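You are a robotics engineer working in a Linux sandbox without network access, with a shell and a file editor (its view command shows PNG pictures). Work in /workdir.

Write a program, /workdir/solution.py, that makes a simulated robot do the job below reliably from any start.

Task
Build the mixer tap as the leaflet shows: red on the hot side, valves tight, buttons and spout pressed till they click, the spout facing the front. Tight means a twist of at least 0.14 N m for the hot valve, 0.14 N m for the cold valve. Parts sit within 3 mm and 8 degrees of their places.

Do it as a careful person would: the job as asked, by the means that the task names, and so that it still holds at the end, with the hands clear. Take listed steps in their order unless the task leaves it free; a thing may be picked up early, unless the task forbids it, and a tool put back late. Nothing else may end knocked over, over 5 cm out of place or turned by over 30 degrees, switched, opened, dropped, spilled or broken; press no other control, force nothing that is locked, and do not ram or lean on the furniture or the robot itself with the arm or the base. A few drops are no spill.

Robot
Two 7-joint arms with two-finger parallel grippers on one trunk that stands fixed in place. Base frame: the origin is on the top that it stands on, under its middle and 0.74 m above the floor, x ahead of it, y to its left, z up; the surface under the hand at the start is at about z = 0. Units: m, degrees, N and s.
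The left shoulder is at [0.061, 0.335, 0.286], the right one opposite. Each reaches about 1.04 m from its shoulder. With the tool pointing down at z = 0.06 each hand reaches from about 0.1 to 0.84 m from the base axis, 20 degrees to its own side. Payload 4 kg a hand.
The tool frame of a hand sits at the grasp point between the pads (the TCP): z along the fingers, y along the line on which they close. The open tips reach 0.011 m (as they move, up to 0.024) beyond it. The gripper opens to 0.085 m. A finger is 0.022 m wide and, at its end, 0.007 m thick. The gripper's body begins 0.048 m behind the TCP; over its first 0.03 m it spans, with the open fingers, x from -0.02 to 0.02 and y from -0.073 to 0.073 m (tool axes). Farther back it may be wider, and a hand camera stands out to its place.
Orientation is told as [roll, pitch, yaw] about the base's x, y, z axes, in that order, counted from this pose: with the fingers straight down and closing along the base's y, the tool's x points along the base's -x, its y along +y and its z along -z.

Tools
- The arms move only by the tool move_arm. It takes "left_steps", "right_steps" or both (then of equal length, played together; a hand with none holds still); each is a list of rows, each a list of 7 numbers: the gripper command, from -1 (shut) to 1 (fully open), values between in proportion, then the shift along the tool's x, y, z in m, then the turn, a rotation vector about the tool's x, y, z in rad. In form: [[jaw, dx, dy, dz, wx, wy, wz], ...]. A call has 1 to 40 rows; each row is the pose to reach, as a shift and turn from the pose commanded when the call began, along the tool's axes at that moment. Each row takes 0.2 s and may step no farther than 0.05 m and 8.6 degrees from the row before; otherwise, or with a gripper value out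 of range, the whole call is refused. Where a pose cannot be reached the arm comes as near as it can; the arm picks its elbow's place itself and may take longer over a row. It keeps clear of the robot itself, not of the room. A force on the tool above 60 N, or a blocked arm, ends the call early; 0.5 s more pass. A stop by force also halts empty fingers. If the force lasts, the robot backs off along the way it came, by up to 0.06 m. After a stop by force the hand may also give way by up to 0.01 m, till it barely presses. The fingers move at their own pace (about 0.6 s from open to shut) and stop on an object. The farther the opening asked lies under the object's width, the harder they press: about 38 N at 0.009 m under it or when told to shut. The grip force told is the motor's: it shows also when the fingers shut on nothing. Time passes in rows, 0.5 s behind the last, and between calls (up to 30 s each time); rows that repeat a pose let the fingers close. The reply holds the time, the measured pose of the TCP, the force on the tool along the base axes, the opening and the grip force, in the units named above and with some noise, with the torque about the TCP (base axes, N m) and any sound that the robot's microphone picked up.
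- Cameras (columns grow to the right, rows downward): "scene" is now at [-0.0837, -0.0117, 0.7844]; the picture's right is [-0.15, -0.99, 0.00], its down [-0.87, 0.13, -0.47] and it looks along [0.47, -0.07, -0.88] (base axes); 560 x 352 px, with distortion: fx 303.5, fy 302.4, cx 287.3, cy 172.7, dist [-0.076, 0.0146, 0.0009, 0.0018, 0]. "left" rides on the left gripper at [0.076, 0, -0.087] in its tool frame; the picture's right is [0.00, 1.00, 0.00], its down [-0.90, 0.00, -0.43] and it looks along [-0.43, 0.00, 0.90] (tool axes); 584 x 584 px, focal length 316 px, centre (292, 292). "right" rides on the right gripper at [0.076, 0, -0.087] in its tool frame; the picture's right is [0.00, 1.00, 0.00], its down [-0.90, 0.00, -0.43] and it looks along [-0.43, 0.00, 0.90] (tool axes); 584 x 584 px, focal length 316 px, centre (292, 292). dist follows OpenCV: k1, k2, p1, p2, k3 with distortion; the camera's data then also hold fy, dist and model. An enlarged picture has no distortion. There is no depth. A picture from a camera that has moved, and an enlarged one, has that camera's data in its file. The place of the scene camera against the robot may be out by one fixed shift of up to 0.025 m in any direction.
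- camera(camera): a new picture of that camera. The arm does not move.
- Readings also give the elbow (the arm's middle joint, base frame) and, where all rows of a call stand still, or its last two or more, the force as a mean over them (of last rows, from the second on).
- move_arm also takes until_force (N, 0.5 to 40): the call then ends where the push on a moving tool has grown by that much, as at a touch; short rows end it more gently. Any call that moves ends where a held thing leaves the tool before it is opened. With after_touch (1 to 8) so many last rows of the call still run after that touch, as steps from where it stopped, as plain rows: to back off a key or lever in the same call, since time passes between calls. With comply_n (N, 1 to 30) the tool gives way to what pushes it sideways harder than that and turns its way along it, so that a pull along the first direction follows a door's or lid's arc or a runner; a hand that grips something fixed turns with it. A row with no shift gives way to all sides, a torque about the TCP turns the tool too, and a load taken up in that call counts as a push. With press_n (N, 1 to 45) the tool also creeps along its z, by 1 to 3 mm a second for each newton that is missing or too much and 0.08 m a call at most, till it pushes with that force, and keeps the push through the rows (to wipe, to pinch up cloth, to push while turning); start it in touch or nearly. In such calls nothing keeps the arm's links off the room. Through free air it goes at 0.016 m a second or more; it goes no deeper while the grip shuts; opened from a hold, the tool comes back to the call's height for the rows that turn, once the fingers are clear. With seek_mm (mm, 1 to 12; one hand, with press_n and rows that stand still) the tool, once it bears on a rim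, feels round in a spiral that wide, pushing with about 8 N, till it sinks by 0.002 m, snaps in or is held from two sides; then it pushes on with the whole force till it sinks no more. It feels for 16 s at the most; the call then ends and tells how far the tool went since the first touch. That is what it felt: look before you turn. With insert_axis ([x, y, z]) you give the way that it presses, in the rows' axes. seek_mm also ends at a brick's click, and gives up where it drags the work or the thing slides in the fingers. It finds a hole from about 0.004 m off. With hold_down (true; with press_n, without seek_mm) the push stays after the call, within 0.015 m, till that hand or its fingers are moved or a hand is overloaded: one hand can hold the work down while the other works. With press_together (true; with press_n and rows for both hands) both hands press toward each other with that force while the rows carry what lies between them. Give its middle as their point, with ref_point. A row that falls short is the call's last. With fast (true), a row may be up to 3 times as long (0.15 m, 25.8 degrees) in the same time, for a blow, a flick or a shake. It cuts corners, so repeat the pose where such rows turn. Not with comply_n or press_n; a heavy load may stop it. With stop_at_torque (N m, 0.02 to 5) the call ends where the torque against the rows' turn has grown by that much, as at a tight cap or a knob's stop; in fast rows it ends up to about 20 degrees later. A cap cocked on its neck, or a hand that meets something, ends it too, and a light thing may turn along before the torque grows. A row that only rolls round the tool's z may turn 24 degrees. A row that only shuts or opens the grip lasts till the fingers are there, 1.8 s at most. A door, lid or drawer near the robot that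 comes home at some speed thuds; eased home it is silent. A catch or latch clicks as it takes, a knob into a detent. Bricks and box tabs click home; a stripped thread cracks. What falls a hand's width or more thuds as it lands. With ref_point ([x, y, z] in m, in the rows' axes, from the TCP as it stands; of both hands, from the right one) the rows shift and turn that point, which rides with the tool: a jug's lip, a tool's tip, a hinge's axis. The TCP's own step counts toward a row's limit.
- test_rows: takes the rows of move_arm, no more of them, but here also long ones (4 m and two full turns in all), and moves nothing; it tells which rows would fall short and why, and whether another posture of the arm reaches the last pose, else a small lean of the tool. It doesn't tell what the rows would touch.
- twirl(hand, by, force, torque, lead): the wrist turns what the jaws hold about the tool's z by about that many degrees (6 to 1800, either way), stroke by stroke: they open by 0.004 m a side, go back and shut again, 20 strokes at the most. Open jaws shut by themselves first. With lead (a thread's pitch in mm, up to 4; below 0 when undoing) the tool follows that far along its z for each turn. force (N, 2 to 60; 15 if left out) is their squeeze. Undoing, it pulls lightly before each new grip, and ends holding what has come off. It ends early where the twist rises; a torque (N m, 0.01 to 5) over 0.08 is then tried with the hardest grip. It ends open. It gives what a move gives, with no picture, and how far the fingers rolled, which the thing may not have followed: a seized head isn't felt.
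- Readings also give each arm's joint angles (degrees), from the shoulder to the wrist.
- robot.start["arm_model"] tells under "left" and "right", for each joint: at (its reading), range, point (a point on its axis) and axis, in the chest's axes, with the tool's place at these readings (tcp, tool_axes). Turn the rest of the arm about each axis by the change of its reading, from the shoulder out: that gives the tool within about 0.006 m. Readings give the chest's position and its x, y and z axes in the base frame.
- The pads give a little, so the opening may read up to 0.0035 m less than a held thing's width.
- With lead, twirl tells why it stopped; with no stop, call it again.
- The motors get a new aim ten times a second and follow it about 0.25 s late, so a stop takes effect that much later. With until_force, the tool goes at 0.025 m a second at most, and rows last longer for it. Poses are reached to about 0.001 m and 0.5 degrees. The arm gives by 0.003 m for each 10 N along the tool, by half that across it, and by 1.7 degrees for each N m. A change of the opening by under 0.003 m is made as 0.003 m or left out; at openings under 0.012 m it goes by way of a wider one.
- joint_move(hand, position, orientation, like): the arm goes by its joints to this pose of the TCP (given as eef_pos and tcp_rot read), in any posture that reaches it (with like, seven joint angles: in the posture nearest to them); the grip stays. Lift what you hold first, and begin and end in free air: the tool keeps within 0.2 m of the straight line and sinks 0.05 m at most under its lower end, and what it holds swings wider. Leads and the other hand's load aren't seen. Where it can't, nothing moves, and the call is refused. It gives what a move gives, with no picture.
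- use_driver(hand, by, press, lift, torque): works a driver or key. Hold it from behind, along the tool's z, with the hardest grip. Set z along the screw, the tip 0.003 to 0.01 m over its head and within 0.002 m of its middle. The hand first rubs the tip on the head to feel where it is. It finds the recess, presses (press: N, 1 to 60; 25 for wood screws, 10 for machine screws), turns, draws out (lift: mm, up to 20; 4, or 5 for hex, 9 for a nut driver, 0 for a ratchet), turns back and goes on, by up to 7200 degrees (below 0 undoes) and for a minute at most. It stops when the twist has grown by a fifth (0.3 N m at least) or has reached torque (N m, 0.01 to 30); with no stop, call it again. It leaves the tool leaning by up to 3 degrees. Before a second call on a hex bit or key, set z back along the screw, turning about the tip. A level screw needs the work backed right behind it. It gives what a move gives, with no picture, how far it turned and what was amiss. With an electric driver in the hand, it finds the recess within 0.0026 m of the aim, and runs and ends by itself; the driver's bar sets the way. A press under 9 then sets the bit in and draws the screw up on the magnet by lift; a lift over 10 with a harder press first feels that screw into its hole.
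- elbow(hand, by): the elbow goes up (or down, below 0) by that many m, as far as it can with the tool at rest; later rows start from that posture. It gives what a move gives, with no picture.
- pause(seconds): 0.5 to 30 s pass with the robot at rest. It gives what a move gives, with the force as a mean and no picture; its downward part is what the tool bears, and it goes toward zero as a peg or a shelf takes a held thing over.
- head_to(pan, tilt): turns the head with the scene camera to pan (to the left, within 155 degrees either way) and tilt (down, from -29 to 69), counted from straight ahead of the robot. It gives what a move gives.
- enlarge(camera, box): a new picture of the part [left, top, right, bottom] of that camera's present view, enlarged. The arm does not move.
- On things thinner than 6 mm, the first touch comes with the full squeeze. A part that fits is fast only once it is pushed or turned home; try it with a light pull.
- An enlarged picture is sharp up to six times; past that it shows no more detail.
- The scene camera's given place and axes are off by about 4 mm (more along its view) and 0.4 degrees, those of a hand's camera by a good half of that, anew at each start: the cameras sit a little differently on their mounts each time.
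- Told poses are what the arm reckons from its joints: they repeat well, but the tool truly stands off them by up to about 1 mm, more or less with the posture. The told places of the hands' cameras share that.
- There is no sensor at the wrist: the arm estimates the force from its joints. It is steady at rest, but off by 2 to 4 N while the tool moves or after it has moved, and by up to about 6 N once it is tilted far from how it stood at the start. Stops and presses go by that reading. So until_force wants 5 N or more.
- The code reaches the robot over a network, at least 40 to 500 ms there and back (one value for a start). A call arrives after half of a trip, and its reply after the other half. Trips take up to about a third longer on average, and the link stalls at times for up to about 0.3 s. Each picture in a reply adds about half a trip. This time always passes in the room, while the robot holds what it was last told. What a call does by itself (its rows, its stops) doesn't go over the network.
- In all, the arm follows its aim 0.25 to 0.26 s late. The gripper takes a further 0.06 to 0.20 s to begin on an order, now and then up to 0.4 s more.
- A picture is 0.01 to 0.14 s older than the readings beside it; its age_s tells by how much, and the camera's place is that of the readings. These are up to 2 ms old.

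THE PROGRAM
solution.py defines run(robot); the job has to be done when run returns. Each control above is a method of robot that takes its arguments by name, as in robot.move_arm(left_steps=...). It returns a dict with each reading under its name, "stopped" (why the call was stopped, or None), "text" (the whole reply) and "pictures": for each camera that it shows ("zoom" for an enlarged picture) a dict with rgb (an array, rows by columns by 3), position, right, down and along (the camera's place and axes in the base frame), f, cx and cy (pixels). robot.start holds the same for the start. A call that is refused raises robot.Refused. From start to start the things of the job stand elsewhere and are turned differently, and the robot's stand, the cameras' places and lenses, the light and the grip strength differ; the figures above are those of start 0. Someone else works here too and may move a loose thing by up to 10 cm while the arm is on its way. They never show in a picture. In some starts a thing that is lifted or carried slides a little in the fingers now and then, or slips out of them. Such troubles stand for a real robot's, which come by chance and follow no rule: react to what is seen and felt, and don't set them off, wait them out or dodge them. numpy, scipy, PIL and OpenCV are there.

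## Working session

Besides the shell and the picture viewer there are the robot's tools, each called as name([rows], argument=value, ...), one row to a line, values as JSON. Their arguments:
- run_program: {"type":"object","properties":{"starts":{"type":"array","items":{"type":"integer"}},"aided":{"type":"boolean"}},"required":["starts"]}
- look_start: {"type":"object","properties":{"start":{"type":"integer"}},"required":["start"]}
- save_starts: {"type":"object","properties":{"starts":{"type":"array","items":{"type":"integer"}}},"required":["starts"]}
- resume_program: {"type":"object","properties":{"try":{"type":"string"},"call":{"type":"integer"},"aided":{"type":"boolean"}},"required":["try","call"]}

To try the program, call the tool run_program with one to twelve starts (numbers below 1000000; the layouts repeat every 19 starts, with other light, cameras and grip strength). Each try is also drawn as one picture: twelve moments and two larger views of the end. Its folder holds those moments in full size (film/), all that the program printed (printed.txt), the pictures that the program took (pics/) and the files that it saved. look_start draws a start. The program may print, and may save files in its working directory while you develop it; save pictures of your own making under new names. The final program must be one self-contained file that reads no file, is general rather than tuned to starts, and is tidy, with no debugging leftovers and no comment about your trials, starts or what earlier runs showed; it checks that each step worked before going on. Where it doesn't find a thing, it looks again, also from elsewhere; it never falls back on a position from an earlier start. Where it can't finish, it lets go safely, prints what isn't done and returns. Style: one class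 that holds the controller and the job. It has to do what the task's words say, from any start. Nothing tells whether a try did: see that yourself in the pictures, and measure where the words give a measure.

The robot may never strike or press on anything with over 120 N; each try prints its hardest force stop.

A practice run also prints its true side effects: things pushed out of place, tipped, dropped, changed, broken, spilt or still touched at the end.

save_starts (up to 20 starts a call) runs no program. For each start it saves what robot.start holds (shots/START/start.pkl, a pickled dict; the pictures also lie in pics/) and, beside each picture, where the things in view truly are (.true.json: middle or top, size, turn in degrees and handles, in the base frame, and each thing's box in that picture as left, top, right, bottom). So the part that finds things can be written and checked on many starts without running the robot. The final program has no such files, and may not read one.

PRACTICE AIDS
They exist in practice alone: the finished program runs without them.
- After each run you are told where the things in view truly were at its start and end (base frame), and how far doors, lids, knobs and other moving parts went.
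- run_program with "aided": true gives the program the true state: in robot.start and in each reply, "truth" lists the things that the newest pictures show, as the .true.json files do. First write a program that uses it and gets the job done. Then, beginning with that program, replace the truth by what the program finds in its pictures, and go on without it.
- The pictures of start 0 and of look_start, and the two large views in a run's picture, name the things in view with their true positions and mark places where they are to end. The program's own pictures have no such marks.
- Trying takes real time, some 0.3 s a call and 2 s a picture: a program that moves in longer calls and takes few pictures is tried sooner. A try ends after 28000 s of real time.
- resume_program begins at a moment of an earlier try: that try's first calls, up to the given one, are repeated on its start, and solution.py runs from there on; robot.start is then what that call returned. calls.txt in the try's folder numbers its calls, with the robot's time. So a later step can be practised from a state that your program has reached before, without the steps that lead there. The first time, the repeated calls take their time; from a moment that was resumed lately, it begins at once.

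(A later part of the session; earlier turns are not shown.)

```bash
cd /workdir; cat src/p4.py
```

```text
# ----------------------------------------------------------------------------------- the job

TOUCH = 7            # N of push that count as a touch
TIGHT = 0.3          # N m: well over the twist asked for, as the wrist feels it only roughly
THREAD_PITCH = 1.5   # mm
STAND_OFF = 0.05     # how far the open hand waits behind a grasp
GAPS = (0.009, 0.004)  # by how much the fingers open wider than a part, with room and without
HOVER = 0.14         # the height at which a part waits over its place
CONVINCING = 0.42    # support from which a part counts as seen


class TapBuilder:
    """Drives the two arms and the cameras, and builds the tap with them."""

    def __init__(self, robot):
        self.robot = robot
        self.readings = robot.start
        self.lenses = robot.start['pictures']
        self.mounts = {camera: HERE for camera in ('scene', *HANDS)}
        self.drift = {hand: np.zeros(3) for hand in HANDS}
        self.jaws = {hand: FULLY_OPEN for hand in HANDS}
        self.parked = set()
        self.rest_joints = {}
        self.hand = 'left'
        self.held = None
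        self.slipped = None
        self.clicked = False
        self.bench = None
        self.bench_for = {}
        self.leaflet = 0.0
        self.hot_side = None
        self.parts = []
        self.false_leads = []
        self.lost_track = True

    # ---- controls and readings

    def call(self, control, **arguments):
        reply = getattr(self.robot, control)(**arguments)
        self.readings = {**self.readings, **reply}
        sounds = [line for line in reply['text'].splitlines() if line.startswith('heard')]
        self.clicked |= any('snap' in sound or 'click' in sound for sound in sounds)
        if self.held and ('left the tool' in (reply['stopped'] or '') or self.opening() < 0.003):
            self.slipped, self.held, self.lost_track = self.held.part, None, True
            raise RuntimeError('it slipped out of the fingers')
        return reply

    def tool(self, hand=None):
        """A hand's pose, reckoned so that it agrees with the told place of its camera."""
        hand = hand or self.hand
        pose = shift(*self.readings[hand + '_eef_pos'] + self.drift[hand])
        pose[:3, :3] = Rotation.from_euler('xyz', self.readings[hand + '_tcp_rot'], degrees=True).as_matrix()
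        return pose @ DOWN

    def joints(self, hand=None):
        return np.array(self.readings[(hand or self.hand) + '_joint angles'], float)

    def opening(self, hand=None):
        return self.readings[(hand or self.hand) + '_opening']

    def play(self, steps, **options):
        """Moves the working hand through these shifts and turns. Tells why it stopped, if it did."""
        jaw = float(np.clip(2 * self.jaws[self.hand] / FULLY_OPEN - 1, -1, 1))
        self.parked.discard(self.hand)
        rows = [[jaw, *map(float, step)] for step in steps]
        return self.call('move_arm', **{self.hand + '_steps': rows}, **options)['stopped']

    def set_jaws(self, opening):
        if abs(opening - self.jaws[self.hand]) > 0.001:
            self.jaws[self.hand] = opening
            self.play(np.zeros((1, 6)))

    def slide(self, goal, stride=0.03, rest=0, **options):
        """Moves the tool straight to a pose. Tells why it stopped, if it did."""
        way = as_step(inv(self.tool()) @ goal)
        count = int(min(max(norm(way[:3]) / stride, np.degrees(norm(way[3:])) / 7) + 1, 38))
        stopped = self.play([way * min(k / count, 1) for k in range(1, count + rest + 1)], **options)
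        if not options and (stopped or apart(self.tool(), goal)[0] > 0.008):
            raise RuntimeError(f'the arm did not get there ({stopped})')
        return stopped

    def feel(self, goal, force=TOUCH):
        """Creeps to a pose, or as far as a touch. Tells whether it touched."""
        return bool(self.slide(goal, 0.003, until_force=force))

    def creep_up(self, goal, backward, distances):
        """Creeps toward a pose by stages, each of which takes out the error of the last. Tells whether it touched."""
        return any(self.feel(shift(*distance * np.array(backward)) @ goal) for distance in distances)

    # ---- keeping clear of things

    def floor(self, points):
        """The height of what lies under these points: table, board or tap body."""
        local = moved(inv(self.bench), points)[..., None, :2]
        return ((abs(local - BLOCKS[:, :2]) < BLOCKS[:, 2:4]).all(-1) * BLOCKS[:, 4]).max(-1)

    def things(self, without=None):
        """Cylinders round the posts of the bench and round the parts."""
        return np.concatenate([moved_cylinders(self.bench, POSTS)]
                              + [solids_of(part) for part in self.parts if part is not without])

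    def clearance(self, hand, centres, radii, without=None):
        """The least gap between a group of spheres (the last axis of groups) and anything around."""
        other = 'left' if hand == 'right' else 'right'
        posture = self.joints(other) if hand == self.hand else self.rest_joints[other]
        shoulder, elbow, wrist, tool = (link[:3, 3] for link in links(other, posture))
        cylinders = np.r_[TRUNK, [np.r_[a + 0.05 * unit(a - b), b + 0.03 * unit(b - a), radius] for a, b, radius in
                                  ((shoulder, elbow, 0.06), (elbow, wrist, 0.06), (wrist, tool, 0.095))]]
        gaps = centres[..., 2]
        if self.bench is not None:
            cylinders = np.r_[cylinders, self.things(without)]
            x, y, z = np.moveaxis(moved(inv(self.bench), centres), -1, 0)
            slope = np.radians(LEAFLET_SLOPE)
            leaflet = np.maximum(np.maximum((LEAFLET_FOOT - x) * np.sin(slope) + z * np.cos(slope), z - LEAFLET_TOP),
                                 abs(y - self.leaflet) - LEAFLET_WIDTH / 2 - 0.02)
            gaps = np.min([z, SIDE_WALL - 0.01 - abs(y), BACK_WALL - 0.01 - x, leaflet] + [
                np.maximum(np.maximum(abs(x - bx) - dx, abs(y - by) - dy), z - top) for bx, by, dx, dy, top in BLOCKS], 0)
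        points = centres.reshape(-1, 3)
        ends = cylinders[:, :6].reshape(-1, 2, 3)
        near = ((ends.min(1) < points.max(0) + 0.18) & (ends.max(1) > points.min(0) - 0.18)).all(1)
        return (np.minimum(gaps, cylinder_gaps(centres, cylinders[near])) - radii).min(-1)

    def headroom(self, part, pose):
        """How far a part has to rise from this pose to be clear above its neighbours."""
        hull, things = moved(pose, part.kind.shape.hull), self.things(part)
        near = norm(things[:, None, 3:5] - hull[:, :2], axis=2).min(1) < 0.05 + things[:, 6]
        return max(np.max(things[near][:, [2, 5]], initial=0) - hull[:, 2].min() + 0.02, 0.04)

    def workable(self, hand, stations, without=None, least=0.0001):
        """Which of several courses the hand can follow, each through (tool poses, opening) stations.

        Gives the indices of these courses, and for each its joint angles at the first station and
        their strain, posture by posture.
        """
        index = np.flatnonzero(stations[0][0][:, 2, 2] < 0.1)
        for tools, opening in stations[::-1]:
            if len(index):
                centres, radii = hand_spheres(opening)
                index = index[self.clearance(hand, moved(tools[index], centres), radii, without) > least]
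        if not len(index):
            return index, np.zeros((0, 7)), np.zeros(0)
        joints, strain = map(np.array, zip(*(postures(hand, tools[index]) for tools, _ in stations)))
        strain = np.where(abs(joints - joints[0])[..., 4:].max((0, -1)) < 75, strain.max(0), np.inf)
        course, posture = np.nonzero(np.isfinite(strain))
        if len(course):
            free = self.clearance(hand, *arm_spheres(hand, joints[:, course, posture][[0, -1]])).min(0) > 0
            course, posture = course[free], posture[free]
        return index[course], joints[0, course, posture], strain[course, posture]

    def margin_on(self, route):
        """By how much a route through these joint angles keeps more clearance than it needs."""
        path = np.concatenate([np.linspace(a, b, int(abs(b - a).max() / 3) + 2) for a, b in zip(route, route[1:])])
        tools = links(self.hand, path)[3]
        tools[:, :3, 3] += np.linspace(self.tool()[:3, 3] - tools[0, :3, 3], 0, len(path))
        centres, radii = hand_spheres(self.opening())
        if self.held:
            load = moved(self.held.in_hand, self.held.part.kind.shape.hull)
            centres, radii = np.r_[centres, load], np.r_[radii, np.full(len(load), 0.003)]
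        gaps = np.minimum(self.clearance(self.hand, moved(tools, centres), radii, self.held and self.held.part),
                          self.clearance(self.hand, *arm_spheres(self.hand, path)) + 0.015)
        return gaps.min() - min(0.015, gaps[0] - 0.003, gaps[-1] - 0.003)

    def routes_to(self, goal):
        """Routes from the present joint angles to others: straight, raised at the ends, or with the arm swung up."""
        def nearest(tool, joints):
            options, strain = (a[0] for a in postures(self.hand, tool[None]))
            cost = abs(options - joints).max(1) + 0.2 * strain
            return [options[cost.argmin()]] if np.isfinite(cost.min()) else []

        def raised(joints, rise):
            return nearest(shift(z=rise) @ links(self.hand, joints)[3], joints) if rise else []

        start = self.joints()
        for first, last in sorted(product((0, 0.05, 0.1, 0.18), repeat=2), key=lambda r: sum(r) + 0.1 * all(r)):
            yield [start, *raised(start, first), *raised(goal, last), goal]
        for swing, rise in product((15, 30, 45), (0, 0.08)):
            first, last = [start, *raised(start, rise)], [*raised(goal, rise), goal]
            yield [*first, first[-1] - swing * np.eye(7)[1], last[0] - swing * np.eye(7)[1], *last]
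        yield [start, *raised(start, 0.1), *nearest(self.rest_pose(), goal), *raised(goal, 0.1), goal]

    def travel(self, tools, joints, costs):
        """Takes the working hand through free air to the handiest of some poses, each with its posture and cost.

        Gives the index of that pose.
        """
        turns = abs(joints - self.joints()).max(1)
        for i in np.argsort(turns + costs)[:16]:
            distance, angle = apart(self.tool(), tools[i])
            if distance < 0.02 and angle < 15 and turns[i] < 30:
                self.slide(tools[i], rest=1)
                return i
            for route in self.routes_to(joints[i]):
                if self.margin_on(route) >= 0:
                    self.follow(route, tools[i])
                    return i
        raise RuntimeError('there is no free way for the arm')

    def follow(self, route, tool):
        """Moves the arm by its joints along a route that ends at this tool pose."""
        stops = [q for a, b in zip(route, route[1:]) for q in np.linspace(a, b, int(abs(b - a).max() / 110) + 2)[1:]]
        self.parked.discard(self.hand)
        for stop in stops:
            pose = tool if stop is stops[-1] else links(self.hand, stop)[3]
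            orientation = Rotation.from_matrix((pose @ DOWN)[:3, :3]).as_euler('xyz', degrees=True)
            try:
                reply = self.call('joint_move', hand=self.hand, position=(pose[:3, 3] - self.drift[self.hand]).tolist(),
                                  orientation=orientation.tolist(), like=stop.tolist())
            except self.robot.Refused:
                self.slide(pose)
            else:
                if reply['stopped']:
                    raise RuntimeError(reply['stopped'])

    def reach(self, tools, costs=0):
        """Travels to the handiest of these tool poses."""
        index, joints, strain = self.workable(self.hand, [(tools, self.opening())])
        if not len(index):
            raise RuntimeError('that is out of reach')
        self.travel(tools[index], joints, strain + (np.zeros(len(tools)) + costs)[index])

    def rest_pose(self):
        side = HANDS[self.hand]
        return shift(0.38, 0.36 * side, 0.36) @ turn('z', 90 * side) @ DOWN

    def park(self, *hands):
        for hand in sorted(set(hands) - self.parked, key=lambda hand: hand != self.hand):
            self.hand = hand
            self.reach(self.rest_pose()[None])
            self.parked.add(hand)
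            self.rest_joints[hand] = self.joints()

    def work_with(self, hand):
        self.park(*set(HANDS) - {hand})
        self.hand = hand
        self.bench = self.bench_for.get(hand, self.bench)

    def hand_near(self, point):
        return 'left' if point[1] > self.bench[1, 3] / 2 else 'right'

    # ---- looking

    def enlarged(self, camera, box):
        picture = self.call('enlarge', camera=camera, box=[int(edge) for edge in box])['pictures']['zoom']
        told = np.eye(4)
        told[:3] = np.c_[picture['right'], picture['down'], picture['along'], picture['position']]
        if camera in HANDS:
            self.drift[camera] += (told - self.tool(camera) @ HAND_CAMERA)[:3, 3]
        return make_view(picture['rgb'], picture['f'], (picture['cx'], picture['cy']), told @ self.mounts[camera],
                         self.opening(camera) if camera in HANDS else None)

    def overview(self):
        return self.enlarged('scene', (0, 0, *self.lenses['scene']['rgb'].shape[1::-1]))

    def mosaic(self, camera, low, high, zoom):
        """A sharp view of the part of a camera's picture between two corners."""
        size = np.array(self.lenses[camera]['rgb'].shape[1::-1])
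        tile = size // zoom
        low = np.clip(low, 0, size - tile)
        last = np.clip(high - tile, low, size - tile)
        counts = np.ceil((last - low) / (tile - 12)).astype(int) + 1
        return stitched([self.enlarged(camera, (x, y, x + tile[0], y + tile[1]))
                         for x, y in product(*(np.linspace(*span).astype(int) for span in zip(low, last, counts)))])

    def box_round(self, point, radius):
        """The box in the working hand's picture round a point, or None if it is not well in view."""
        lens = self.lenses[self.hand]
        view = make_view(None, lens['f'], (lens['cx'], lens['cy']), self.tool() @ HAND_CAMERA)
        middle, size = project(view, point), min(lens['rgb'].shape[:2])
        half = int(np.clip(1.15 * radius * magnification(view, point), size / 12 + 1, size / 2))
        if (abs(middle - size / 2) > 0.45 * size).any():
            return None
        middle = np.clip(middle, half, size - half).astype(int)
        return np.r_[middle - half, middle + half]

    def close_up(self, point, radius):
        box = self.box_round(point, radius)
        if box is None:
            raise RuntimeError('it is out of the picture')
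        return self.enlarged(self.hand, box)

    def aim_at(self, point, radius, earlier=()):
        """Brings the hand camera to bear on a point, from another side than the earlier views."""
        ray = np.array([-0.22, 0, 0.975])
        tools, costs = [], []
        for yaw, pitch, roll, far in product(range(0, 360, 30), (-35, 0, 25), (-30, 0, 30), (0, 0.07)):
            tool = turn('z', yaw) @ turn('y', pitch) @ turn('x', roll) @ DOWN
            sight = tool[:3, :3] @ ray
            tool[:3, 3] = point - (0.14 + 1.4 * radius + far) * sight - tool[:3, :3] @ HAND_CAMERA[:3, 3]
            alike = max([sight @ unit(point - view.camera[:3, 3]) for view in earlier], default=0)
            tools.append(tool)
            costs.append(0.8 * (abs(pitch) + abs(roll)) + 400 * far + 2000 * max(alike - 0.87, 0))
        self.reach(np.array(tools), costs)
        self.call('pause', seconds=0.5)

    # ---- finding the bench

    def find_bench(self):
        """Finds the board, the body and the leaflet roughly, with the scene camera."""
        self.mounts['scene'] = HERE
        self.park(*HANDS)
        self.call('head_to', pan=0, tilt=62)
        self.call('pause', seconds=0.5)
        view = self.overview()
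        cell = 0.005
        grid = np.moveaxis(np.mgrid[-0.05:0.8:cell, -0.7:0.7:cell, 0.012:0.013][..., 0], 0, -1)
        wood = is_wood(sample(view.rgb, project(view, grid))).astype(float)
        inner, outer = (ndimage.uniform_filter(wood, (np.add(BOARD_SIZE, rim) / cell).astype(int)) for rim in (0, 0.06))
        x, y, _ = grid[np.unravel_index((outer - inner).argmax(), wood.shape)]
        guesses = shift(x, y) @ turn('z', np.arange(-20, 21, 2)) @ shift(-BOARD_MIDDLE)
        poses, scores = slide_over(BENCH, view, guesses, 0.04)
        pose, (seen,) = fit(BENCH, [view], poses[scores.argmax()], [0.02] * 3 + [0.003, 0.003, 0.03], (8, 5, 3, 2))
        if seen < 0.3:
            raise RuntimeError('the board is not to be seen')
        self.bench = shift(*pose[:2, 3]) @ turn('z', heading_of(pose))
        across = np.arange(-0.5, 0.5, cell)
        paper = ~is_wood(sample(view.rgb, project(view, moved(pose, np.c_[0 * across + 0.26, across, 0 * across + 0.02]))))
        self.leaflet = across[ndimage.uniform_filter1d(paper * 1.0, int(LEAFLET_WIDTH / cell), mode='constant').argmax()]
        return view, pose

    def calibrate(self, hand):
        """Finds how this hand's camera sits on its mount, and the body as this arm reckons it."""
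        self.work_with(hand)
        side, views = HANDS[hand], []
        self.mounts[hand] = HERE
        for y, z, yaw in ((0.06, 0.25, 90), (0.05, 0.16, 15), (0.07, 0.16, 165), (0, 0.25, 165)):
            self.reach((self.bench @ shift(0, side * y, z) @ turn('z', side * yaw) @ DOWN)[None])
            self.call('pause', seconds=0.5)
            middle = moved(self.bench, np.array([0, side * 0.035, 0.065]))[0]
            views.append(self.close_up(middle, 0.075 if views else 0.12))
            if len(views) == 1:
                (pose,), _ = slide_over(BODY, cropped(views[0], middle, 0.16, 0.001), self.bench[None], 0.04)
                self.bench, _ = fit(BODY, views, pose, [0.005, 0.005, 1e-4, 1e-5, 1e-5, 0.01], (3, 2, 1))

        def seen_pose(x, view):
            return inv(view.camera @ as_pose(x)) @ self.bench @ as_pose(np.r_[x[6:9], 0, 0, x[9]])

        x = align(BODY, views, seen_pose, [0.003] * 3 + [0.005] * 3 + [0.004, 0.004, 0.0005, 0.01], (3, 2, 1.5, 1, 0.6, 0.4))
        if min(support(BODY, view, seen_pose(x, view)) for view in views) < CONVINCING:
            raise RuntimeError('the tap body is not to be seen clearly')
        self.mounts[hand] = as_pose(x)
        self.bench = self.bench_for[hand] = self.bench @ as_pose(np.r_[x[6:9], 0, 0, x[9]])
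        hues = [hue_at(view, moved(self.bench, DOTS[side])) for view in views]
        if any(hues):
            self.hot_side = side if hues.count('red') > hues.count('blue') else -side

    def get_bearings(self):
        view, bench_in_view = self.find_bench()
        for hand in ('right', 'left'):
            self.calibrate(hand)
        if self.hot_side is None:
            raise RuntimeError('the red and blue dots are not to be seen')
        self.mounts['scene'] = inv(view.camera) @ self.bench @ inv(bench_in_view) @ view.camera
```

```bash
cd /workdir; sed -n 1,420p src/p5.py
```

```text
    # ---- finding the parts

    def sightings(self, kind, view, point, reach, lifts, aloft=False):
        """The likeliest poses of a part near a point of a view, with their scores.

        The part is tried at these lifts over the floor or, if aloft, over the point.
        """
        poses = shift(*point - self.bench[:3, 3]) @ self.bench @ kind.rests @ shift(*-kind.shape.middle)
        hulls, ray = moved(poses, kind.shape.hull), view.camera[:3, 3] - point
        rises = np.add.outer(lifts, (self.floor(hulls) - hulls[..., 2]).max(1) * (not aloft))
        poses = np.tile(poses, (len(lifts), 1, 1))
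        poses[:, :3, 3] += np.outer(rises, ray / ray[2])
        near = cropped(view, point, kind.size + reach, kind.cell)
        poses, scores = slide_over(kind.shape, near, poses, reach)
        return varied_best(poses, scores * (1 + favour(poses)), 4)

    def missing(self, kind):
        return len(sides_of(kind)) - sum(part.kind is kind for part in self.parts)

    def leads_for(self, kind, view):
        """Parts of one kind that a view may show, each with the evidence for it."""
        spots, crowd = busy_spots(view, min(kind.size, 0.06))
        x, y, _ = moved(inv(self.bench), spots).T
        on_leaflet = (x > LEAFLET_FOOT + 0.02) & (abs(y - self.leaflet) < LEAFLET_WIDTH / 2 + 0.03)
        crowd *= (abs(y) < SIDE_WALL) & (x > FRONT_EDGE) & (x < BACK_WALL) & ~on_leaflet
        leads = [(*self.sightings(kind, view, spots[i], kind.size, (0.002,)), crowd[i])
                 for i in np.argsort(-crowd)[:int(0.4 / kind.size) + 2] if crowd[i]]
        for guesses, _, clutter in sorted(leads, key=lambda lead: -lead[1][0] - 0.2 * lead[2])[:7]:
            near = cropped(view, middle_of(kind, guesses[0]), kind.size + 0.01, kind.cell / 2)
            pose, seen = best_fit(kind, [near], guesses, 0.0005, 0.05, (1.6, 1.1, 0.8), self.floor)
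            if not any(lead.kind is kind and norm(middle_of(kind, lead.pose) - middle_of(kind, pose)) < 0.012
                       for lead in self.false_leads):
                yield Record(kind=kind, pose=pose, tint=self.tint_of(kind, pose, near), step=None, views={},
                             evidence=(seen + 0.15 * clutter - 0.26) * np.sqrt(kind.size))

    def search(self, view):
        """Adds the parts that a view shows to the known ones: first the clear ones, then the faint."""
        blank_out(view, self.things()[len(POSTS):])
        for bar in (0.05, 0):
            leads = [lead for kind in KINDS if self.missing(kind) for lead in self.leads_for(kind, view)]
            for part in sorted(leads, key=lambda lead: -lead.evidence):
                unclaimed = sample(view.rgb, project(view, moved(part.pose, part.kind.shape.hull)))[:, 3].mean()
                if part.evidence > bar and unclaimed > 0.5 and self.missing(part.kind):
                    self.parts.append(part)
                    blank_out(view, solids_of(part))

    def tint_of(self, kind, pose, view):
        if kind.tint is None:
            return None
        eye = moved(inv(pose), view.camera[:3, 3])[0]
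        return hue_at(view, moved(pose, kind.tint[~self_hidden(kind.shape, kind.tint, eye)]))

    def survey(self):
        """Finds all loose parts anew, with the scene camera."""
        self.park(*HANDS)
        corners = [(x, y, 0.02) for x in (-0.25, 0.3) for y in (-SIDE_WALL, SIDE_WALL)]
        corners = project(self.overview(), moved(self.bench, np.array(corners)))
        self.parts = [part for part in self.parts if part.step]
        view = self.mosaic('scene', corners.min(0), corners.max(0), 4)
        blank_out(view, moved_cylinders(self.bench, BOSS_POSTS))
        self.search(view)
        self.lost_track = False

    def part_for(self, step):
        """The loose part that a step needs. What the scene camera misses, the hands look for."""
        def candidates():
            return [part for part in self.parts
                    if part.kind is step.kind and not part.step and part.tint in (step.tint, None)]

        if self.lost_track or not candidates():
            self.survey()
        for x, y in product((0.05, -0.15, 0.22), (0.12, -0.12, 0.4, -0.4)):
            if not candidates():
                point = moved(self.bench, np.array([x, y, 0.02]))[0]
                self.work_with(self.hand_near(point))
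                with suppress(RuntimeError):
                    self.aim_at(point, 0.12)
                    self.search(self.close_up(point, 0.17))
        if not candidates():
            self.false_leads.clear()
            raise RuntimeError('it is nowhere to be seen')
        place = (self.bench @ step.goals[0])[:3, 3]
        return min(candidates(), key=lambda part: norm(part.pose[:3, 3] - place) + (part.tint != step.tint))

    def locate(self, part):
        """Corrects the pose of a part with the hand camera, from where it is or else from elsewhere."""
        kind, tried, floor = part.kind, [], None if part.step else self.floor
        reach = 0.012 if part.views or part.step else 0.03
        middle, radius = middle_of(kind, part.pose), kind.size + reach
        for look in range(3):
            if look:
                self.aim_at(middle, radius, tried)
            if self.box_round(middle, radius) is None:
                continue
            view = cropped(self.close_up(middle, radius), middle, radius, kind.cell / 3)
            tried.append(view)
            aloft = part.pose[2, 3] > 0.04
            guesses = [part.pose, *self.sightings(kind, view, middle, reach, (0, 0.005, 0.01), aloft)[0]]
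            pose, seen = best_fit(kind, [view], guesses, 0.004, 0.2, floor=floor)
            tint = self.tint_of(kind, pose, view)
            if seen < CONVINCING * (0.7 if part.views and not look else 1) or kind.name == 'washer' and not tint:
                continue
            views = [*part.views.get(self.hand, [])[-2:], view]
            if len(views) > 1:
                common, common_seen = best_fit(kind, views, [part.pose, pose], 0.004, 0.2, floor=floor)
                pose, views = (common, views) if common_seen > 0.75 * seen else (pose, [view])
            part.pose, part.tint, part.views = pose, tint or part.tint, {self.hand: views}
            return
        self.forget(part)
        raise RuntimeError('it is not where it was expected')

    def forget(self, part):
        self.parts = [other for other in self.parts if other is not part]
        self.false_leads.append(part)
        self.lost_track = True
        if part.step:
            part.step.part = None

    def check_hold(self):
        """Looks at how the part lies in the fingers. Tells how far that is from what was thought."""
        kind, before = self.held.part.kind, self.held.in_hand
        view = self.close_up(middle_of(kind, self.tool() @ before), kind.size + 0.008)
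        tool, pads = self.tool(), shift(z=tip_reach(self.opening()) - 0.005)
        middle = middle_of(kind, tool @ before)
        slid = np.array([tool @ shift(z=z) @ pads @ turn('y', angle) @ inv(pads) @ before
                         for z, angle in product((-0.004, 0, 0.004, 0.008), range(-36, 37, 9))])
        coarse, near = (cropped(view, middle, kind.size + 0.008, kind.cell / fine) for fine in (1, 3))
        guesses = [tool @ self.held.as_taken, *varied_best(*slide_over(kind.shape, coarse, slid, 0.006), 3)[0]]
        fits = [fit(kind.shape, [near], guess, [0.0007, 0.0007, 0.002, 0.05, 0.05, 0.05]) for guess in guesses]
        pose, (seen,) = max(fits, key=lambda result: result[1][0] + 0.05 * (result is fits[0]))
        if seen >= 0.8 * CONVINCING:
            self.held.in_hand = inv(tool) @ pose
            self.held.part.tint = self.tint_of(kind, pose, view) or self.held.part.tint
        return norm(moved(before, kind.shape.hull) - moved(self.held.in_hand, kind.shape.hull), axis=1).max()

    def check_place(self, step):
        """Looks at the place for a step. Tells by what shift the tap is off, and takes that into account."""
        place = self.bench @ step.axis
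        middle = moved(place, step.kind.place.middle)[0]
        if self.box_round(middle, 0.04) is None:
            return HERE
        view = cropped(self.close_up(middle, 0.04), middle, 0.04, 0.00025)
        pose, (seen,) = fit(step.kind.place, [view], place, [0.002, 0.002, 0.0002, 1e-6, 1e-6, 1e-6])
        offset = shift(*(pose - place)[:2, 3]) if seen >= CONVINCING else HERE
        self.bench = self.bench_for[self.hand] = offset @ self.bench
        return offset

    # ---- taking and setting down

    def ways_to_put(self, hand, part, goals, in_hand, width, gap, least=0.0001):
        """The goals (in the bench frame) at which a hand can set a part down and leave it.

        Gives these goals and the tool's pose as it hovers over each, with joint angles and strain.
        """
        askew = part.kind.aligned * (tilt_of(goals) < 1) * abs(wrapped(heading_of(goals), part.kind.period))
        goals = self.bench @ goals
        ends = goals @ inv(in_hand)
        hovers = ends.copy()
        hovers[:, :2, 3] -= 0.035 * ends[:, :2, 0]
        hovers[:, 2, 3] += HOVER - moved(goals, part.kind.shape.hull)[..., 2].min(1)
        stations = [(hovers, width), (ends @ shift(z=-STAND_OFF), width + gap), (ends, width + gap), (ends, width)]
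        index, joints, strain = self.workable(hand, stations, part, least)
        return goals[index], hovers[index], joints, strain + 7 * askew[index]

    def plan_grasp(self, part, pose, goals, holds, hurried=False):
        """The handiest grasp of a part at this pose with which it can be set down at one of the goals, or None."""
        spun = pose @ turn('z', np.arange(0, 360, part.kind.period))
        near, best = self.hand_near(pose[:3, 3]), None
        options = [(grip.cost + 60 * (hand != near) + 40 * GAPS.index(gap), grip, hand, gap)
                   for grip, hand, gap in product(holds, HANDS, GAPS)]
        for cost, grip, hand, gap in sorted(options, key=lambda option: option[0]):
            if best and (hurried or cost + 20 > best.cost):
                break
            grasps, opening = spun @ grip.tool, grip.width + gap
            stations = [(grasps @ shift(z=-STAND_OFF), opening), (shift(z=0.05) @ grasps, grip.width),
                        (grasps @ shift(z=-0.015), opening), (grasps, opening), (grasps, grip.width)]
            index, joints, strain = self.workable(hand, stations, part)
            if not len(index):
                continue
            _, _, ends, end_strain = self.ways_to_put(hand, part, goals, inv(grip.tool), grip.width, GAPS[-1])
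            if not len(ends):
                continue
            strain = strain + (0.3 * abs(joints[:, None] - ends).max(2) + end_strain).min(1)
            cost += (strain + 0.4 * abs(joints - self.joints(hand)).max(1)).min()
            if not best or cost < best.cost:
                best = Record(cost=cost, hand=hand, grip=grip, opening=opening, goals=goals,
                              grasps=grasps[index], joints=joints, strain=strain)
        return best

    def plan_for(self, part, goals, holds):
        """A grasp that leads to one of the goals, or else to a resting place from which one does."""
        plan = self.plan_grasp(part, part.pose, goals, holds)
        if plan or part.step or not part.views:
            return plan
        for places in self.resting_places(part):
            if self.plan_grasp(part, part.pose, places, holds, True):
                useful = [bool(self.plan_grasp(part, self.bench @ place, goals, holds, True)) for place in places]
                plan = self.plan_grasp(part, part.pose, places[useful], holds)
                if plan:
                    return plan

    def take(self, part, goals, holds, tint=None):
        """Grasps a part so as to suit some goals, or else some resting places. Gives the ones it suits."""
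        for _ in range(5):
            before = part.pose
            plan = self.plan_for(part, goals, holds) if part.views or tilt_of(before) < 10 else None
            if plan:
                self.work_with(plan.hand)
                self.set_jaws(plan.opening)
                grasp = plan.grasps[self.travel(plan.grasps @ shift(z=-STAND_OFF), plan.joints, 2 * plan.strain)]
            elif part.views:
                break
            else:
                self.work_with(self.hand_near(before[:3, 3]))
                self.aim_at(middle_of(part.kind, before), part.kind.size + 0.015)
            self.locate(part)
            if tint and part.tint not in (tint, None):
                raise RuntimeError('that is the one of the other colour')
            if plan:
                grasp = followed(part.kind, before, part.pose) @ grasp
                distance, angle = apart(self.tool() @ shift(z=STAND_OFF), grasp)
                if distance < 0.0025 and angle < 4:
                    self.grasp(part, grasp, plan.grip)
                    return plan.goals
        part.views = {}
        raise RuntimeError('there is no way to grasp it')

    def grasp(self, part, pose, grip):
        part.views = {}
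        if self.creep_up(pose, -pose[:3, 2], (0.016, 0.006, 0)):
            if apart(self.tool(), pose)[0] > 0.003:
                raise RuntimeError('the fingers met something')
            self.slide(shift(z=0.0008) @ self.tool())
        self.set_jaws(0)
        if not -0.005 < self.opening() - grip.width < 0.005:
            self.set_jaws(grip.width + GAPS[0])
            raise RuntimeError('the fingers did not close on it')
        in_hand = inv(self.tool()) @ part.pose
        self.held = Record(part=part, in_hand=in_hand, as_taken=in_hand, lean=grip.lean, gap=GAPS[-1],
                           origin=inv(self.bench) @ part.pose, setbacks=0)

    def lift(self):
        start, part = self.tool(), self.held.part
        rise = self.headroom(part, start @ self.held.in_hand)
        if self.feel(shift(z=0.015) @ start, 12):
            self.let_go()
            self.forget(part)
            raise RuntimeError('it does not come up freely')
        self.slide(shift(z=rise) @ start, 0.02)

    def carry_to(self, goals):
        """Brings the held part over one of some goals, and gives that goal in the base frame."""
        held = self.held
        for _ in range(3):
            for held.gap in GAPS:
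                ends, hovers, joints, strain = self.ways_to_put(self.hand, held.part, goals, held.in_hand,
                                                                self.opening(), held.gap, -0.004)
                if len(ends):
                    break
            else:
                raise RuntimeError('it cannot be set down as it is held')
            best = self.travel(hovers, joints, strain)
            if self.check_hold() < 0.003:
                break
        return ends[best]

    def move_over(self, goal):
        """Brings the held part straight over a goal, at its present height."""
        self.slide(shift(z=self.gap_over(goal)) @ goal @ inv(self.held.in_hand), 0.02, rest=1)

    def lower(self, goal, *heights):
        """Lowers the held part by stages to these heights over a goal. Tells whether it touched."""
        return self.creep_up(goal @ inv(self.held.in_hand), (0, 0, 1), heights)

    def gap_over(self, goal):
        return (self.tool() @ self.held.in_hand - goal)[2, 3]

    def let_go(self):
        held, self.held = self.held, None
        held.part.pose = self.tool() @ held.in_hand
        self.set_jaws(min(self.opening() + held.gap, FULLY_OPEN))
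        self.back_off()

    def back_off(self):
        self.slide(self.tool() @ shift(z=-STAND_OFF), 0.015, rest=1)

    def set_down(self, goals):
        goal = self.carry_to(goals)
        self.move_over(goal)
        self.lower(goal, 0.015, -0.004)
        self.let_go()

    def resting_places(self, part):
        """For each tilt at which a part may be laid down, some goals on a free spot at either side."""
        kind = part.kind
        grid = np.mgrid[0.03:0.3:0.02, -0.48:0.49:0.02, 0.03:0.04].reshape(3, -1).T
        spots = moved(self.bench, grid)
        level = np.ptp(self.floor(spots[:, None] + (kind.size + 0.005) * CIRCLE), axis=1) == 0
        room = np.minimum(self.clearance(self.hand, spots[:, None] + [0, 0, 0.12], 0, part),
                          cylinder_gaps(spots, self.things(part)))
        merit = level * np.minimum(room, kind.size + 0.05) - 0.05 * abs(grid[:, 1])
        spots = [grid[np.argmax(merit - (side * grid[:, 1] < 0.1))] for side in (1, -1)]
        for tilt in kind.lays:
            goals = np.array([shift(*spot) @ turn('z', heading) @ turn('y', tilt) @ turn('z', spin)
                              @ shift(*-kind.shape.middle) for spot, heading, spin
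                              in product(spots, range(0, 360, 45), (kind.spins[0], kind.spins[0] + 180))])
            hulls = moved(self.bench @ goals, kind.shape.hull)
            goals[:, 2, 3] += (self.floor(hulls) - hulls[..., 2]).max(1)
            yield goals

    # ---- putting a part home

    def downward(self):
        return (-self.tool()[2, :3]).tolist()

    def insert(self, step):
        """Lowers the held part onto its place."""
        kind, part = step.kind, self.held.part
        goal = self.carry_to(step.goals)
        goal = self.check_place(step) @ goal
        if self.tint_by_elimination(part) != step.tint:
            self.held.setbacks += 2
            raise RuntimeError('its colour does not show it to be the right one')
        entry, leeway = kind.entry - kind.home, kind.slack + 0.002 * (not kind.fastening)
        self.move_over(goal)
        self.clicked = False
        if not self.lower(goal, entry + 0.012):
            self.check_hold()
            self.lower(goal, entry + 0.006, entry + 0.0015, -0.004 - kind.travel)
        if self.gap_over(goal) > leeway:
            self.feel(shift(z=-0.004 - self.gap_over(goal)) @ self.tool(), TOUCH + 2)
        if self.gap_over(goal) > leeway:
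            self.play(np.zeros((5, 6)), press_n=10, seek_mm=4, insert_axis=self.downward())
            self.feel(shift(z=-0.004 - self.gap_over(goal)) @ self.tool())
        if self.gap_over(goal) > leeway:
            raise RuntimeError('it does not go onto its place')
        step.part, step.fast, part.step = part, not kind.fastening, step

    def tint_by_elimination(self, part):
        others = [other.tint for other in self.parts if other.kind is part.kind and other is not part]
        return part.tint or {'red': 'blue', 'blue': 'red'}.get(others[0] if others else None)

    def press(self):
        """Presses the held part till it clicks, or else shows by a light pull that it is fast."""
        part = self.held.part
        for force in (20, 28, 36):
            if not self.clicked:
                self.play(np.zeros((10, 6)), press_n=force, insert_axis=self.downward())
        if not self.clicked:
            self.slide(shift(z=0.0005) @ self.tool(), rest=2)
            if not self.feel(shift(z=0.006) @ self.tool(), 6):
                part.step.part, part.step = None, None
                raise RuntimeError('it does not click in')
        self.let_go()

    def tighten(self):
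        """Screws the held valve down, and nips it up against its seat."""
        held, self.held = self.held, None
        pose = held.part.pose = self.tool() @ held.in_hand
        open_wide = held.part.kind.grips[0].width + 0.012
        for _ in range(5):
            if self.call('twirl', hand=self.hand, by=1500, force=15, torque=0.2, lead=THREAD_PITCH)['stopped']:
                self.jaws[self.hand] = open_wide
                self.play(np.outer(np.radians([0, -20, -40, -60, -60]), np.eye(6)[5]))
                self.set_jaws(0)
                gripped = abs(self.opening() - held.part.kind.grips[0].width) < 0.005
                stopped = self.play(np.outer(np.radians(np.arange(1.5, 61, 1.5)), np.eye(6)[5]), stop_at_torque=TIGHT)
                self.set_jaws(open_wide)
                if gripped and stopped:
                    held.part.pose = shift(z=-held.part.kind.travel) @ pose
                    self.back_off()
                    return
        self.jaws[self.hand] = open_wide
        raise RuntimeError('it does not come tight')

    def swivel(self, step, angle):
        """Turns a part that sits on its place about its axis."""
        part = step.part
        self.take(part, step.goals, part.kind.grips)
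        axis = inv(self.tool()) @ self.bench @ step.axis
        angles = np.linspace(0, angle, int(abs(angle) / 5) + 2)[1:]
        self.play([as_step(axis @ turn('z', a) @ inv(axis)) for a in [*angles, angle]], stop_at_torque=1)
        self.let_go()

    def sits(self, step):
        """Whether a step's part was last seen on its place."""
        kind, offset = step.kind, inv(self.bench @ step.goals[0]) @ step.part.pose
        depth = offset[2, 3] + kind.travel
        return (norm(middle_of(kind, turn('z', -heading_of(offset)) @ offset)[:2] - kind.shape.middle[:2]) < 0.0025
                and tilt_of(offset) < 4.5 and -kind.slack < depth < kind.slack + kind.travel * (not step.fast)
                and step.part.tint in (step.tint, None))

    def inspect(self, step):
        """Sees that a part sits on its place, in doubt from more sides."""
        part = step.part
        for look in range(3):
            if look:
                self.aim_at(middle_of(step.kind, part.pose), step.kind.size + 0.012, part.views[self.hand])
            self.locate(part)
            if self.sits(step):
                return
        part.step = step.part = None
        raise RuntimeError('it does not sit on its place')

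    def look_after_slip(self, step):
        """Sees whether a part that slipped has fallen onto its place."""
        part, self.slipped = self.slipped, None
        part.pose, part.views = self.bench @ step.goals[0], {}
        if not part.step:
            step.part, step.fast, part.step = part, not step.kind.fastening, step
        self.aim_at(middle_of(step.kind, part.pose), step.kind.size + 0.012)
        self.lost_track = False
        self.inspect(step)

    def fetch(self, step):
        """Takes up the part for a step. One that lies awkwardly is first laid down in a better way."""
        while not self.held:
            goals = self.take(self.part_for(step), step.goals, step.kind.grips, step.tint)
            self.lift()
```

```bash
cd /workdir; sed -n '421,$p' src/p5.py; cat dev/log.py dev/t3.py dev/o.py dev/ed.py dev/mk.sh
```

```text
            if goals is not step.goals:
                self.set_down(goals)
                step.turnovers += 1
                if step.turnovers % 3 == 0:
                    raise RuntimeError('it does not come to lie so that it can be fitted')

    def fasten(self, step):
        threaded = step.kind.fastening == 'thread'
        if self.held and threaded and self.held.lean:
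            self.let_go()
        if not self.held:
            self.clicked = False
            self.take(step.part, step.goals, [grip for grip in step.kind.grips if not (threaded and grip.lean)])
        self.tighten() if threaded else self.press()
        step.fast = True

    def install(self, step):
        """Does what is left to do of one step."""
        if self.slipped:
            self.look_after_slip(step)
        if not step.part:
            self.fetch(step)
            self.insert(step)
        if not step.fast:
            self.fasten(step)
        if self.held:
            self.let_go()
        for _ in range(4):
            self.inspect(step)
            askew = wrapped(heading_of(inv(self.bench) @ step.part.pose), step.kind.period)
            if not step.kind.aligned or abs(askew) < 4:
                return
            self.swivel(step, -askew)
        raise RuntimeError('it does not stay turned the right way')

    # ---- the whole job

    def recover(self, for_good=False):
        """After a setback, brings the working hand clear. A part that keeps failing is put back."""
        with suppress(RuntimeError):
            if self.held and self.held.part.step:
                self.let_go()
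            elif self.held:
                self.held.setbacks += 1
                if self.feel(shift(z=max(HOVER - (self.tool() @ self.held.in_hand)[2, 3], 0.001)) @ self.tool(), 15):
                    self.let_go()
                elif for_good or self.held.setbacks > 1:
                    self.put_back()
            elif self.tool()[2, 3] < 0.16:
                self.set_jaws(max(self.jaws[self.hand], min(self.opening() + GAPS[-1], FULLY_OPEN)))
                self.back_off()

    def put_back(self):
        for goals in (self.held.origin[None], *self.resting_places(self.held.part)):
            with suppress(RuntimeError):
                if self.held:
                    self.set_down(goals)

    def persist(self, title, action, *arguments):
        """Tries an action several times. Tells whether it succeeded."""
        for tries_left in range(7, -1, -1):
            try:
                action(*arguments)
                return True
            except (RuntimeError, self.robot.Refused) as setback:
                print(f'{title}: {setback}')
                self.recover(for_good=not tries_left)
        return False

    def review(self, step):
        self.work_with(self.hand_near((self.bench @ step.axis)[:3, 3]))
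        if step.part:
            self.aim_at(middle_of(step.kind, step.part.pose), step.kind.size + 0.015)
        self.install(step)

    def build(self):
        if not self.persist('finding the bench', self.get_bearings):
            print('Not done: nothing is fitted, as the bench was not found.')
            return
        steps = make_steps(self.hot_side)
        undone = list(dropwhile(lambda step: self.persist(step.title, self.install, step), steps))
        if not undone:
            undone = [step for step in steps[:-1] if step.kind.aligned and not self.persist(step.title, self.review, step)]
        self.persist('clearing the hands', self.park, *HANDS)
        print('Not done: ' + ', '.join(step.title for step in undone) + '.' if undone else 'The tap is built.')


def run(robot):
    TapBuilder(robot).build()


# ======== development logging ========
import pickle, time, json, traceback
np.set_printoptions(precision=1, suppress=True, linewidth=200)
LOG = {'views': [], 'events': [], 'truth': {}}
def _mm(p): return (1000 * np.asarray(p)).round(1)
def _pose(p): return f'{_mm(p[:3,3])} t{tilt_of(p):.1f} h{heading_of(p):.0f}'
_fit, _best_fit = fit, best_fit
LAST = {}
def best_fit(kind, views, guesses, rise, tip, *a, **k):
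    pose, seen = _best_fit(kind, views, guesses, rise, tip, *a, **k)
    if rise > 0.001:
        print(f'      look#{len(LOG["views"])-1}x{len(views)} {kind.name} seen {seen:.2f} {_pose(pose)}', DEV.err(kind, pose)); LOG['views'][-1]['found'] = (kind.name, pose, seen)
    return pose, seen
def fit(shape, views, pose, spread, *a):
    r = _fit(shape, views, pose, spread, *a); LAST.setdefault('fits', []).append(r[1][0]); return r
class Dev(TapBuilder):
    ncall = 0
    def say(self, *a): print(f'[{self.readings["clock"]:6.1f} c{self.ncall} cpu{time.process_time():.0f}]', *a)
    def err(self, kind, pose):
        T = [t for t in self.readings.get('truth', []) if kind.name in t['name'].split()[-1]]
        if not T: return ''
        m = middle_of(kind, pose); t = min(T, key=lambda t: norm(m - t['centre']))
        return f'| err {_mm(m - t["centre"])} true tilt {t["tilt"]} yaw {t["yaw"]}'
    def call(self, control, **arguments):
        self.ncall += 1
        try: r = super().call(control, **arguments)
        except self.robot.Refused as e:
            self.ncall -= 1; self.say('REFUSED', control, e); raise
        for line in r['text'].splitlines():
            if line.startswith('heard') or line.startswith('fingers rolled'): self.say('   ', line[:100])
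        if r['stopped'] and 'until_force' not in arguments: self.say('    stopped', control, r['stopped'][:90])
        return r
    def enlarged(self, camera, box):
        v = super().enlarged(camera, box)
        LOG['views'].append(dict(name=camera, focal=v.focal, centre=v.centre, camera=v.camera, opening=v.opening, call=self.ncall, bench=self.bench,
                                 tool=self.tool(), truth=self.readings.get('truth'), mount=self.mounts[camera],
                                 held=self.held and (self.held.part.kind.name, self.held.in_hand), who=traceback.extract_stack()[-3].name))
        return v
    def calibrate(self, hand):
        super().calibrate(hand); self.say('calibrated', hand, _pose(self.bench), 'mount', _mm(as_step(self.mounts[hand])), 'drift', _mm(self.drift[hand]), 'hot', self.hot_side)
    def find_bench(self):
        LAST.clear(); r = super().find_bench(); self.say('bench', _pose(r[1]), 'leaflet', round(self.leaflet, 3), 'seen', round(LAST['fits'][-1], 2)); return r
    def search(self, view):
        n = len(self.parts); LOG['events'].append(('search', len(LOG['views']), self.bench, self.leaflet, [(p.kind.name, p.pose) for p in self.parts]))
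        super().search(view); self.say('search')
        for p in self.parts[n:]:
            e = self.err(p.kind, p.pose)
            if not QUIET: print('     ', p.kind.name, p.tint, _pose(p.pose), e)
    def locate(self, part, *a):
        LOG['events'].append(('locate', len(LOG['views']), part.kind.name, part.pose, bool(part.step)))
        super().locate(part, *a)
    def grasp(self, part, pose, grip):
        super().grasp(part, pose, grip); self.say('grasped', part.kind.name, self.hand, 'lean', grip.lean, 'cost', grip.cost, 'opening', self.opening(), 'tool', _pose(self.tool() @ DOWN))
    def check_hold(self):
        LAST.clear(); b = self.held.in_hand; r = super().check_hold(); k = self.held.part.kind
        d = inv(b) @ self.held.in_hand; LOG['views'][-1]['found'] = (k.name, self.tool() @ self.held.in_hand, max(LAST['fits']))
        print(f'      hold#{len(LOG["views"])-1} moved {1000*r:.1f} seen {np.round(LAST["fits"],2).tolist()} d {_mm(middle_of(k,self.held.in_hand)-middle_of(k,b))} tilt {tilt_of(d):.1f} spin {heading_of(d):.1f}', self.err(k, self.tool() @ self.held.in_hand)); return r
    def check_place(self, step):
        LAST.clear(); g = super().check_place(step); print(f'      place#{len(LOG["views"])-1}', np.round(LAST.get('fits', []), 2).tolist(), _mm(g[:2, 3]))
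        LOG['views'][-1]['place'] = (step.kind.name, self.bench @ step.axis); return g
    def gap_over(self, goal):
        g = super().gap_over(goal)
        if LAST.get('gap') != g: print(f'      gap {1000*g:.1f}', _mm((self.tool() @ self.held.in_hand - goal)[:2, 3]), self.readings[self.hand + '_ft_force'])
        LAST['gap'] = g; return g
    def feel(self, goal, force=TOUCH):
        r = super().feel(goal, force)
        print('        feel', 'TOUCH' if r else '', _mm((self.tool() - goal)[:3, 3]), round(apart(self.tool(), goal)[1], 1))
        return r
    def play(self, steps, **o):
        a = self.tool(); r = super().play(steps, **o)
        if 'press_n' in o or 'stop_at_torque' in o: self.say('    ', {k: v for k, v in o.items() if k != 'insert_axis'}, 'went', _mm((self.tool() - a)[:3, 3]), round(apart(a, self.tool())[1], 1), self.readings[self.hand + '_moment'])
        return r
    def install(self, step):
        self.say('==', step.title); super().install(step)
        o = inv(self.bench @ step.goals[0]) @ shift(z=step.kind.travel) @ step.part.pose; self.say('   done', step.title, _pose(o))
    def set_down(self, goals):
        self.say('set_down'); super().set_down(goals)
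    def recover(self, *a, **k):
        self.dump(); super().recover(*a, **k)
    def dump(self):
        class P(pickle.Pickler):
            def persistent_id(s, o):
                if isinstance(o, Record) and hasattr(o, 'rests'): return o.name
                if isinstance(o, Record) and hasattr(o, 'rgb'): return 'view'
        d = {k: v for k, v in self.__dict__.items() if k not in ('robot', 'lenses')}; d['readings'] = {k: v for k, v in self.readings.items() if k != 'pictures'}
        with open(f'state{self.ncall}.pkl', 'wb') as h: P(h).dump(d)
        self.say('dump', traceback.format_exc().count('File'), ' < '.join(l.split(' in ')[-1] for l in traceback.format_exc().splitlines()[::-1] if 'File' in l))
    def job(self): self.build()
QUIET = True
class Tee:
    def __init__(self, out): self.out, self.lines, self.line = out, [], ''
    def flush(self): pass
    def write(self, text):
        self.lines.append(text); self.line += text
        if self.line.endswith('\n'):
            if self.line[0] not in '[ ' or self.line.endswith('] end\n'): self.out.write(self.line)
            self.line = ''
def run(robot):
    global DEV
    import sys; sys.stdout = Tee(sys.stdout)
    DEV = Dev(robot)
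    try: DEV.job()
    finally:
        DEV.say('end'); open('log.txt', 'w').write(''.join(sys.stdout.lines)); sys.stdout = sys.stdout.out; pickle.dump(LOG, open('log.pkl', 'wb'))
_tighten = Dev.tighten
def _t(self):
    _tighten(self)
    if getattr(self, 'tested', 0): return
    self.tested = 1
    self.slide(self.tool() @ shift(z=STAND_OFF), 0.01, rest=1)
    def yaw():
        r = self.robot.camera(camera=self.hand); return [(t['yaw'], t['centre'][2]) for t in r['truth'] if 'valve' == t['name'].split()[-1] and t['centre'][2] > 0.07]
    def step(a):
        self.jaws[self.hand] = self.jaws[self.hand]
        TapBuilder.play(self, np.outer(np.radians([a] * 3), np.eye(6)[5]) if abs(a) < 20 else np.outer(np.radians([a / 2, a, a]), np.eye(6)[5]))
        return round(heading_of(self.tool() @ DOWN), 1), self.readings[self.hand + '_moment'][2]
    print('  TQ free', [step(a) for a in (3, 3, -3, -3, -3, 3, 3)], yaw())
    self.set_jaws(0)
    print('  TQ loosen', [step(-3) for a in range(6)], yaw(), step(-20), yaw())
    print('  TQ tighten', [(step(3), yaw()) for a in range(17)])
    self.set_jaws(0.04); print('  TQ end', yaw()); self.back_off()
Dev.tighten = _t
# offline helpers
import sys, pickle, glob, json, time, os
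sys.path.insert(0,'/workdir'); sys.path.insert(0,'/workdir/dev')
exec(''.join(open(f'/workdir/src/p{i}.py').read() for i in (1,2,3,4,5)))
from mont import mont
from tr import things as true_things
np.set_printoptions(precision=2, suppress=True, linewidth=200)
KIND={k.name:k for k in KINDS}
class Run:
    def __init__(s,d):
        s.d=d if d.startswith('/') else '/workdir/runs/'+d; s.log=pickle.load(open(s.d+'/log.pkl','rb')); s.files=sorted(glob.glob(s.d+'/pics/*_zoom.png'))
        s.start=int(s.d.split('start')[-1]); s.V=s.log['views']; assert len(s.files)==len(s.V),(len(s.files),len(s.V))
    def view(s,i):
        m=s.V[i]; return make_view(cv2.imread(s.files[i])[:,:,::-1].copy(),m['focal'],m['centre'],m['camera'],m['opening'])
    def searches(s): return [e for e in s.log['events'] if e[0]=='search']
    def mosaic(s,k=0):
        e=s.searches()[k]; i=e[1]; j=i
        while s.V[j-1]['name']=='scene' and s.V[j-1]['who']!='overview' and s.V[j-1]['focal']>500: j-=1
        return stitched([s.view(n) for n in range(j,i)]) if j<i else s.view(i-1)
    def builder(s,k=0):
        class R: start=pickle.load(open(f'/workdir/shots/{s.start%19}/start.pkl','rb'))
        b=TapBuilder(R); e=s.searches()[k]; b.bench,b.leaflet=e[2],e[3]
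        b.parts=[Record(kind=KIND[n],pose=p,step=1,tint=None) for n,p in e[4]]; return b
def draw(view,shape,pose,img=None,col=(0,255,0),s=1):
    img=(cv2.resize(view.rgb[...,:3],None,fx=s,fy=s,interpolation=cv2.INTER_CUBIC) if s!=1 else view.rgb[...,:3].copy()) if img is None else img
    L=outline(shape,view,inv(view.camera)@pose)
    for (u,v),w in zip(L.pixel*s,L.weight): cv2.circle(img,(int(u*16-8),int(v*16-8)),12,col,-1,cv2.LINE_AA,4)
    return img
def save(img,n): cv2.imwrite('/workdir/v/'+n+'.png',img[:,:,::-1])
def ps(p): return f'{(1000*p[:3,3]).round(1)} t{tilt_of(p):.1f} h{heading_of(p):.0f}'
def oldview(n,opening=None):
    d=json.load(open(n+'.json')); c=np.eye(4); c[:3]=np.c_[d['right'],d['down'],d['along'],d['position']]
    return make_view(cv2.imread(n+'.png')[:,:,::-1].copy(),d['f'],(d['cx'],d['cy']),c,opening)

def state(run,call):
    class U(pickle.Unpickler):
        def persistent_load(s,p): return KIND.get(p)
    class R: start=pickle.load(open(f'/workdir/shots/{int(run.split("start")[-1])%19}/start.pkl','rb'))
    b=TapBuilder(R); b.__dict__.update(U(open(f'/workdir/runs/{run}/state{call}.pkl','rb')).load()); return b
class F:
    def __init__(s,p): s.p='/workdir/'+p; s.s=open(s.p).read()
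    def sub(s,a,b):
        assert a in s.s,a
        s.s=s.s.replace(a,b); return s
    def cut(s,a,b,new):
        i=s.s.index(a); j=s.s.index(b,i) if b else len(s.s); s.s=s.s[:i]+new+s.s[j:]; return s
    def save(s): open(s.p,'w').write(s.s)
#!/bin/bash
# mk.sh [tail]: builds solution.py, with an optional development tail
cd /workdir; cat src/p1.py src/p2.py src/p3.py src/p4.py src/p5.py > dev/full.py
if [ -n "$1" ]; then cat dev/full.py "$@" > solution.py; else cp dev/full.py solution.py; fi
python3 -m py_compile solution.py
```

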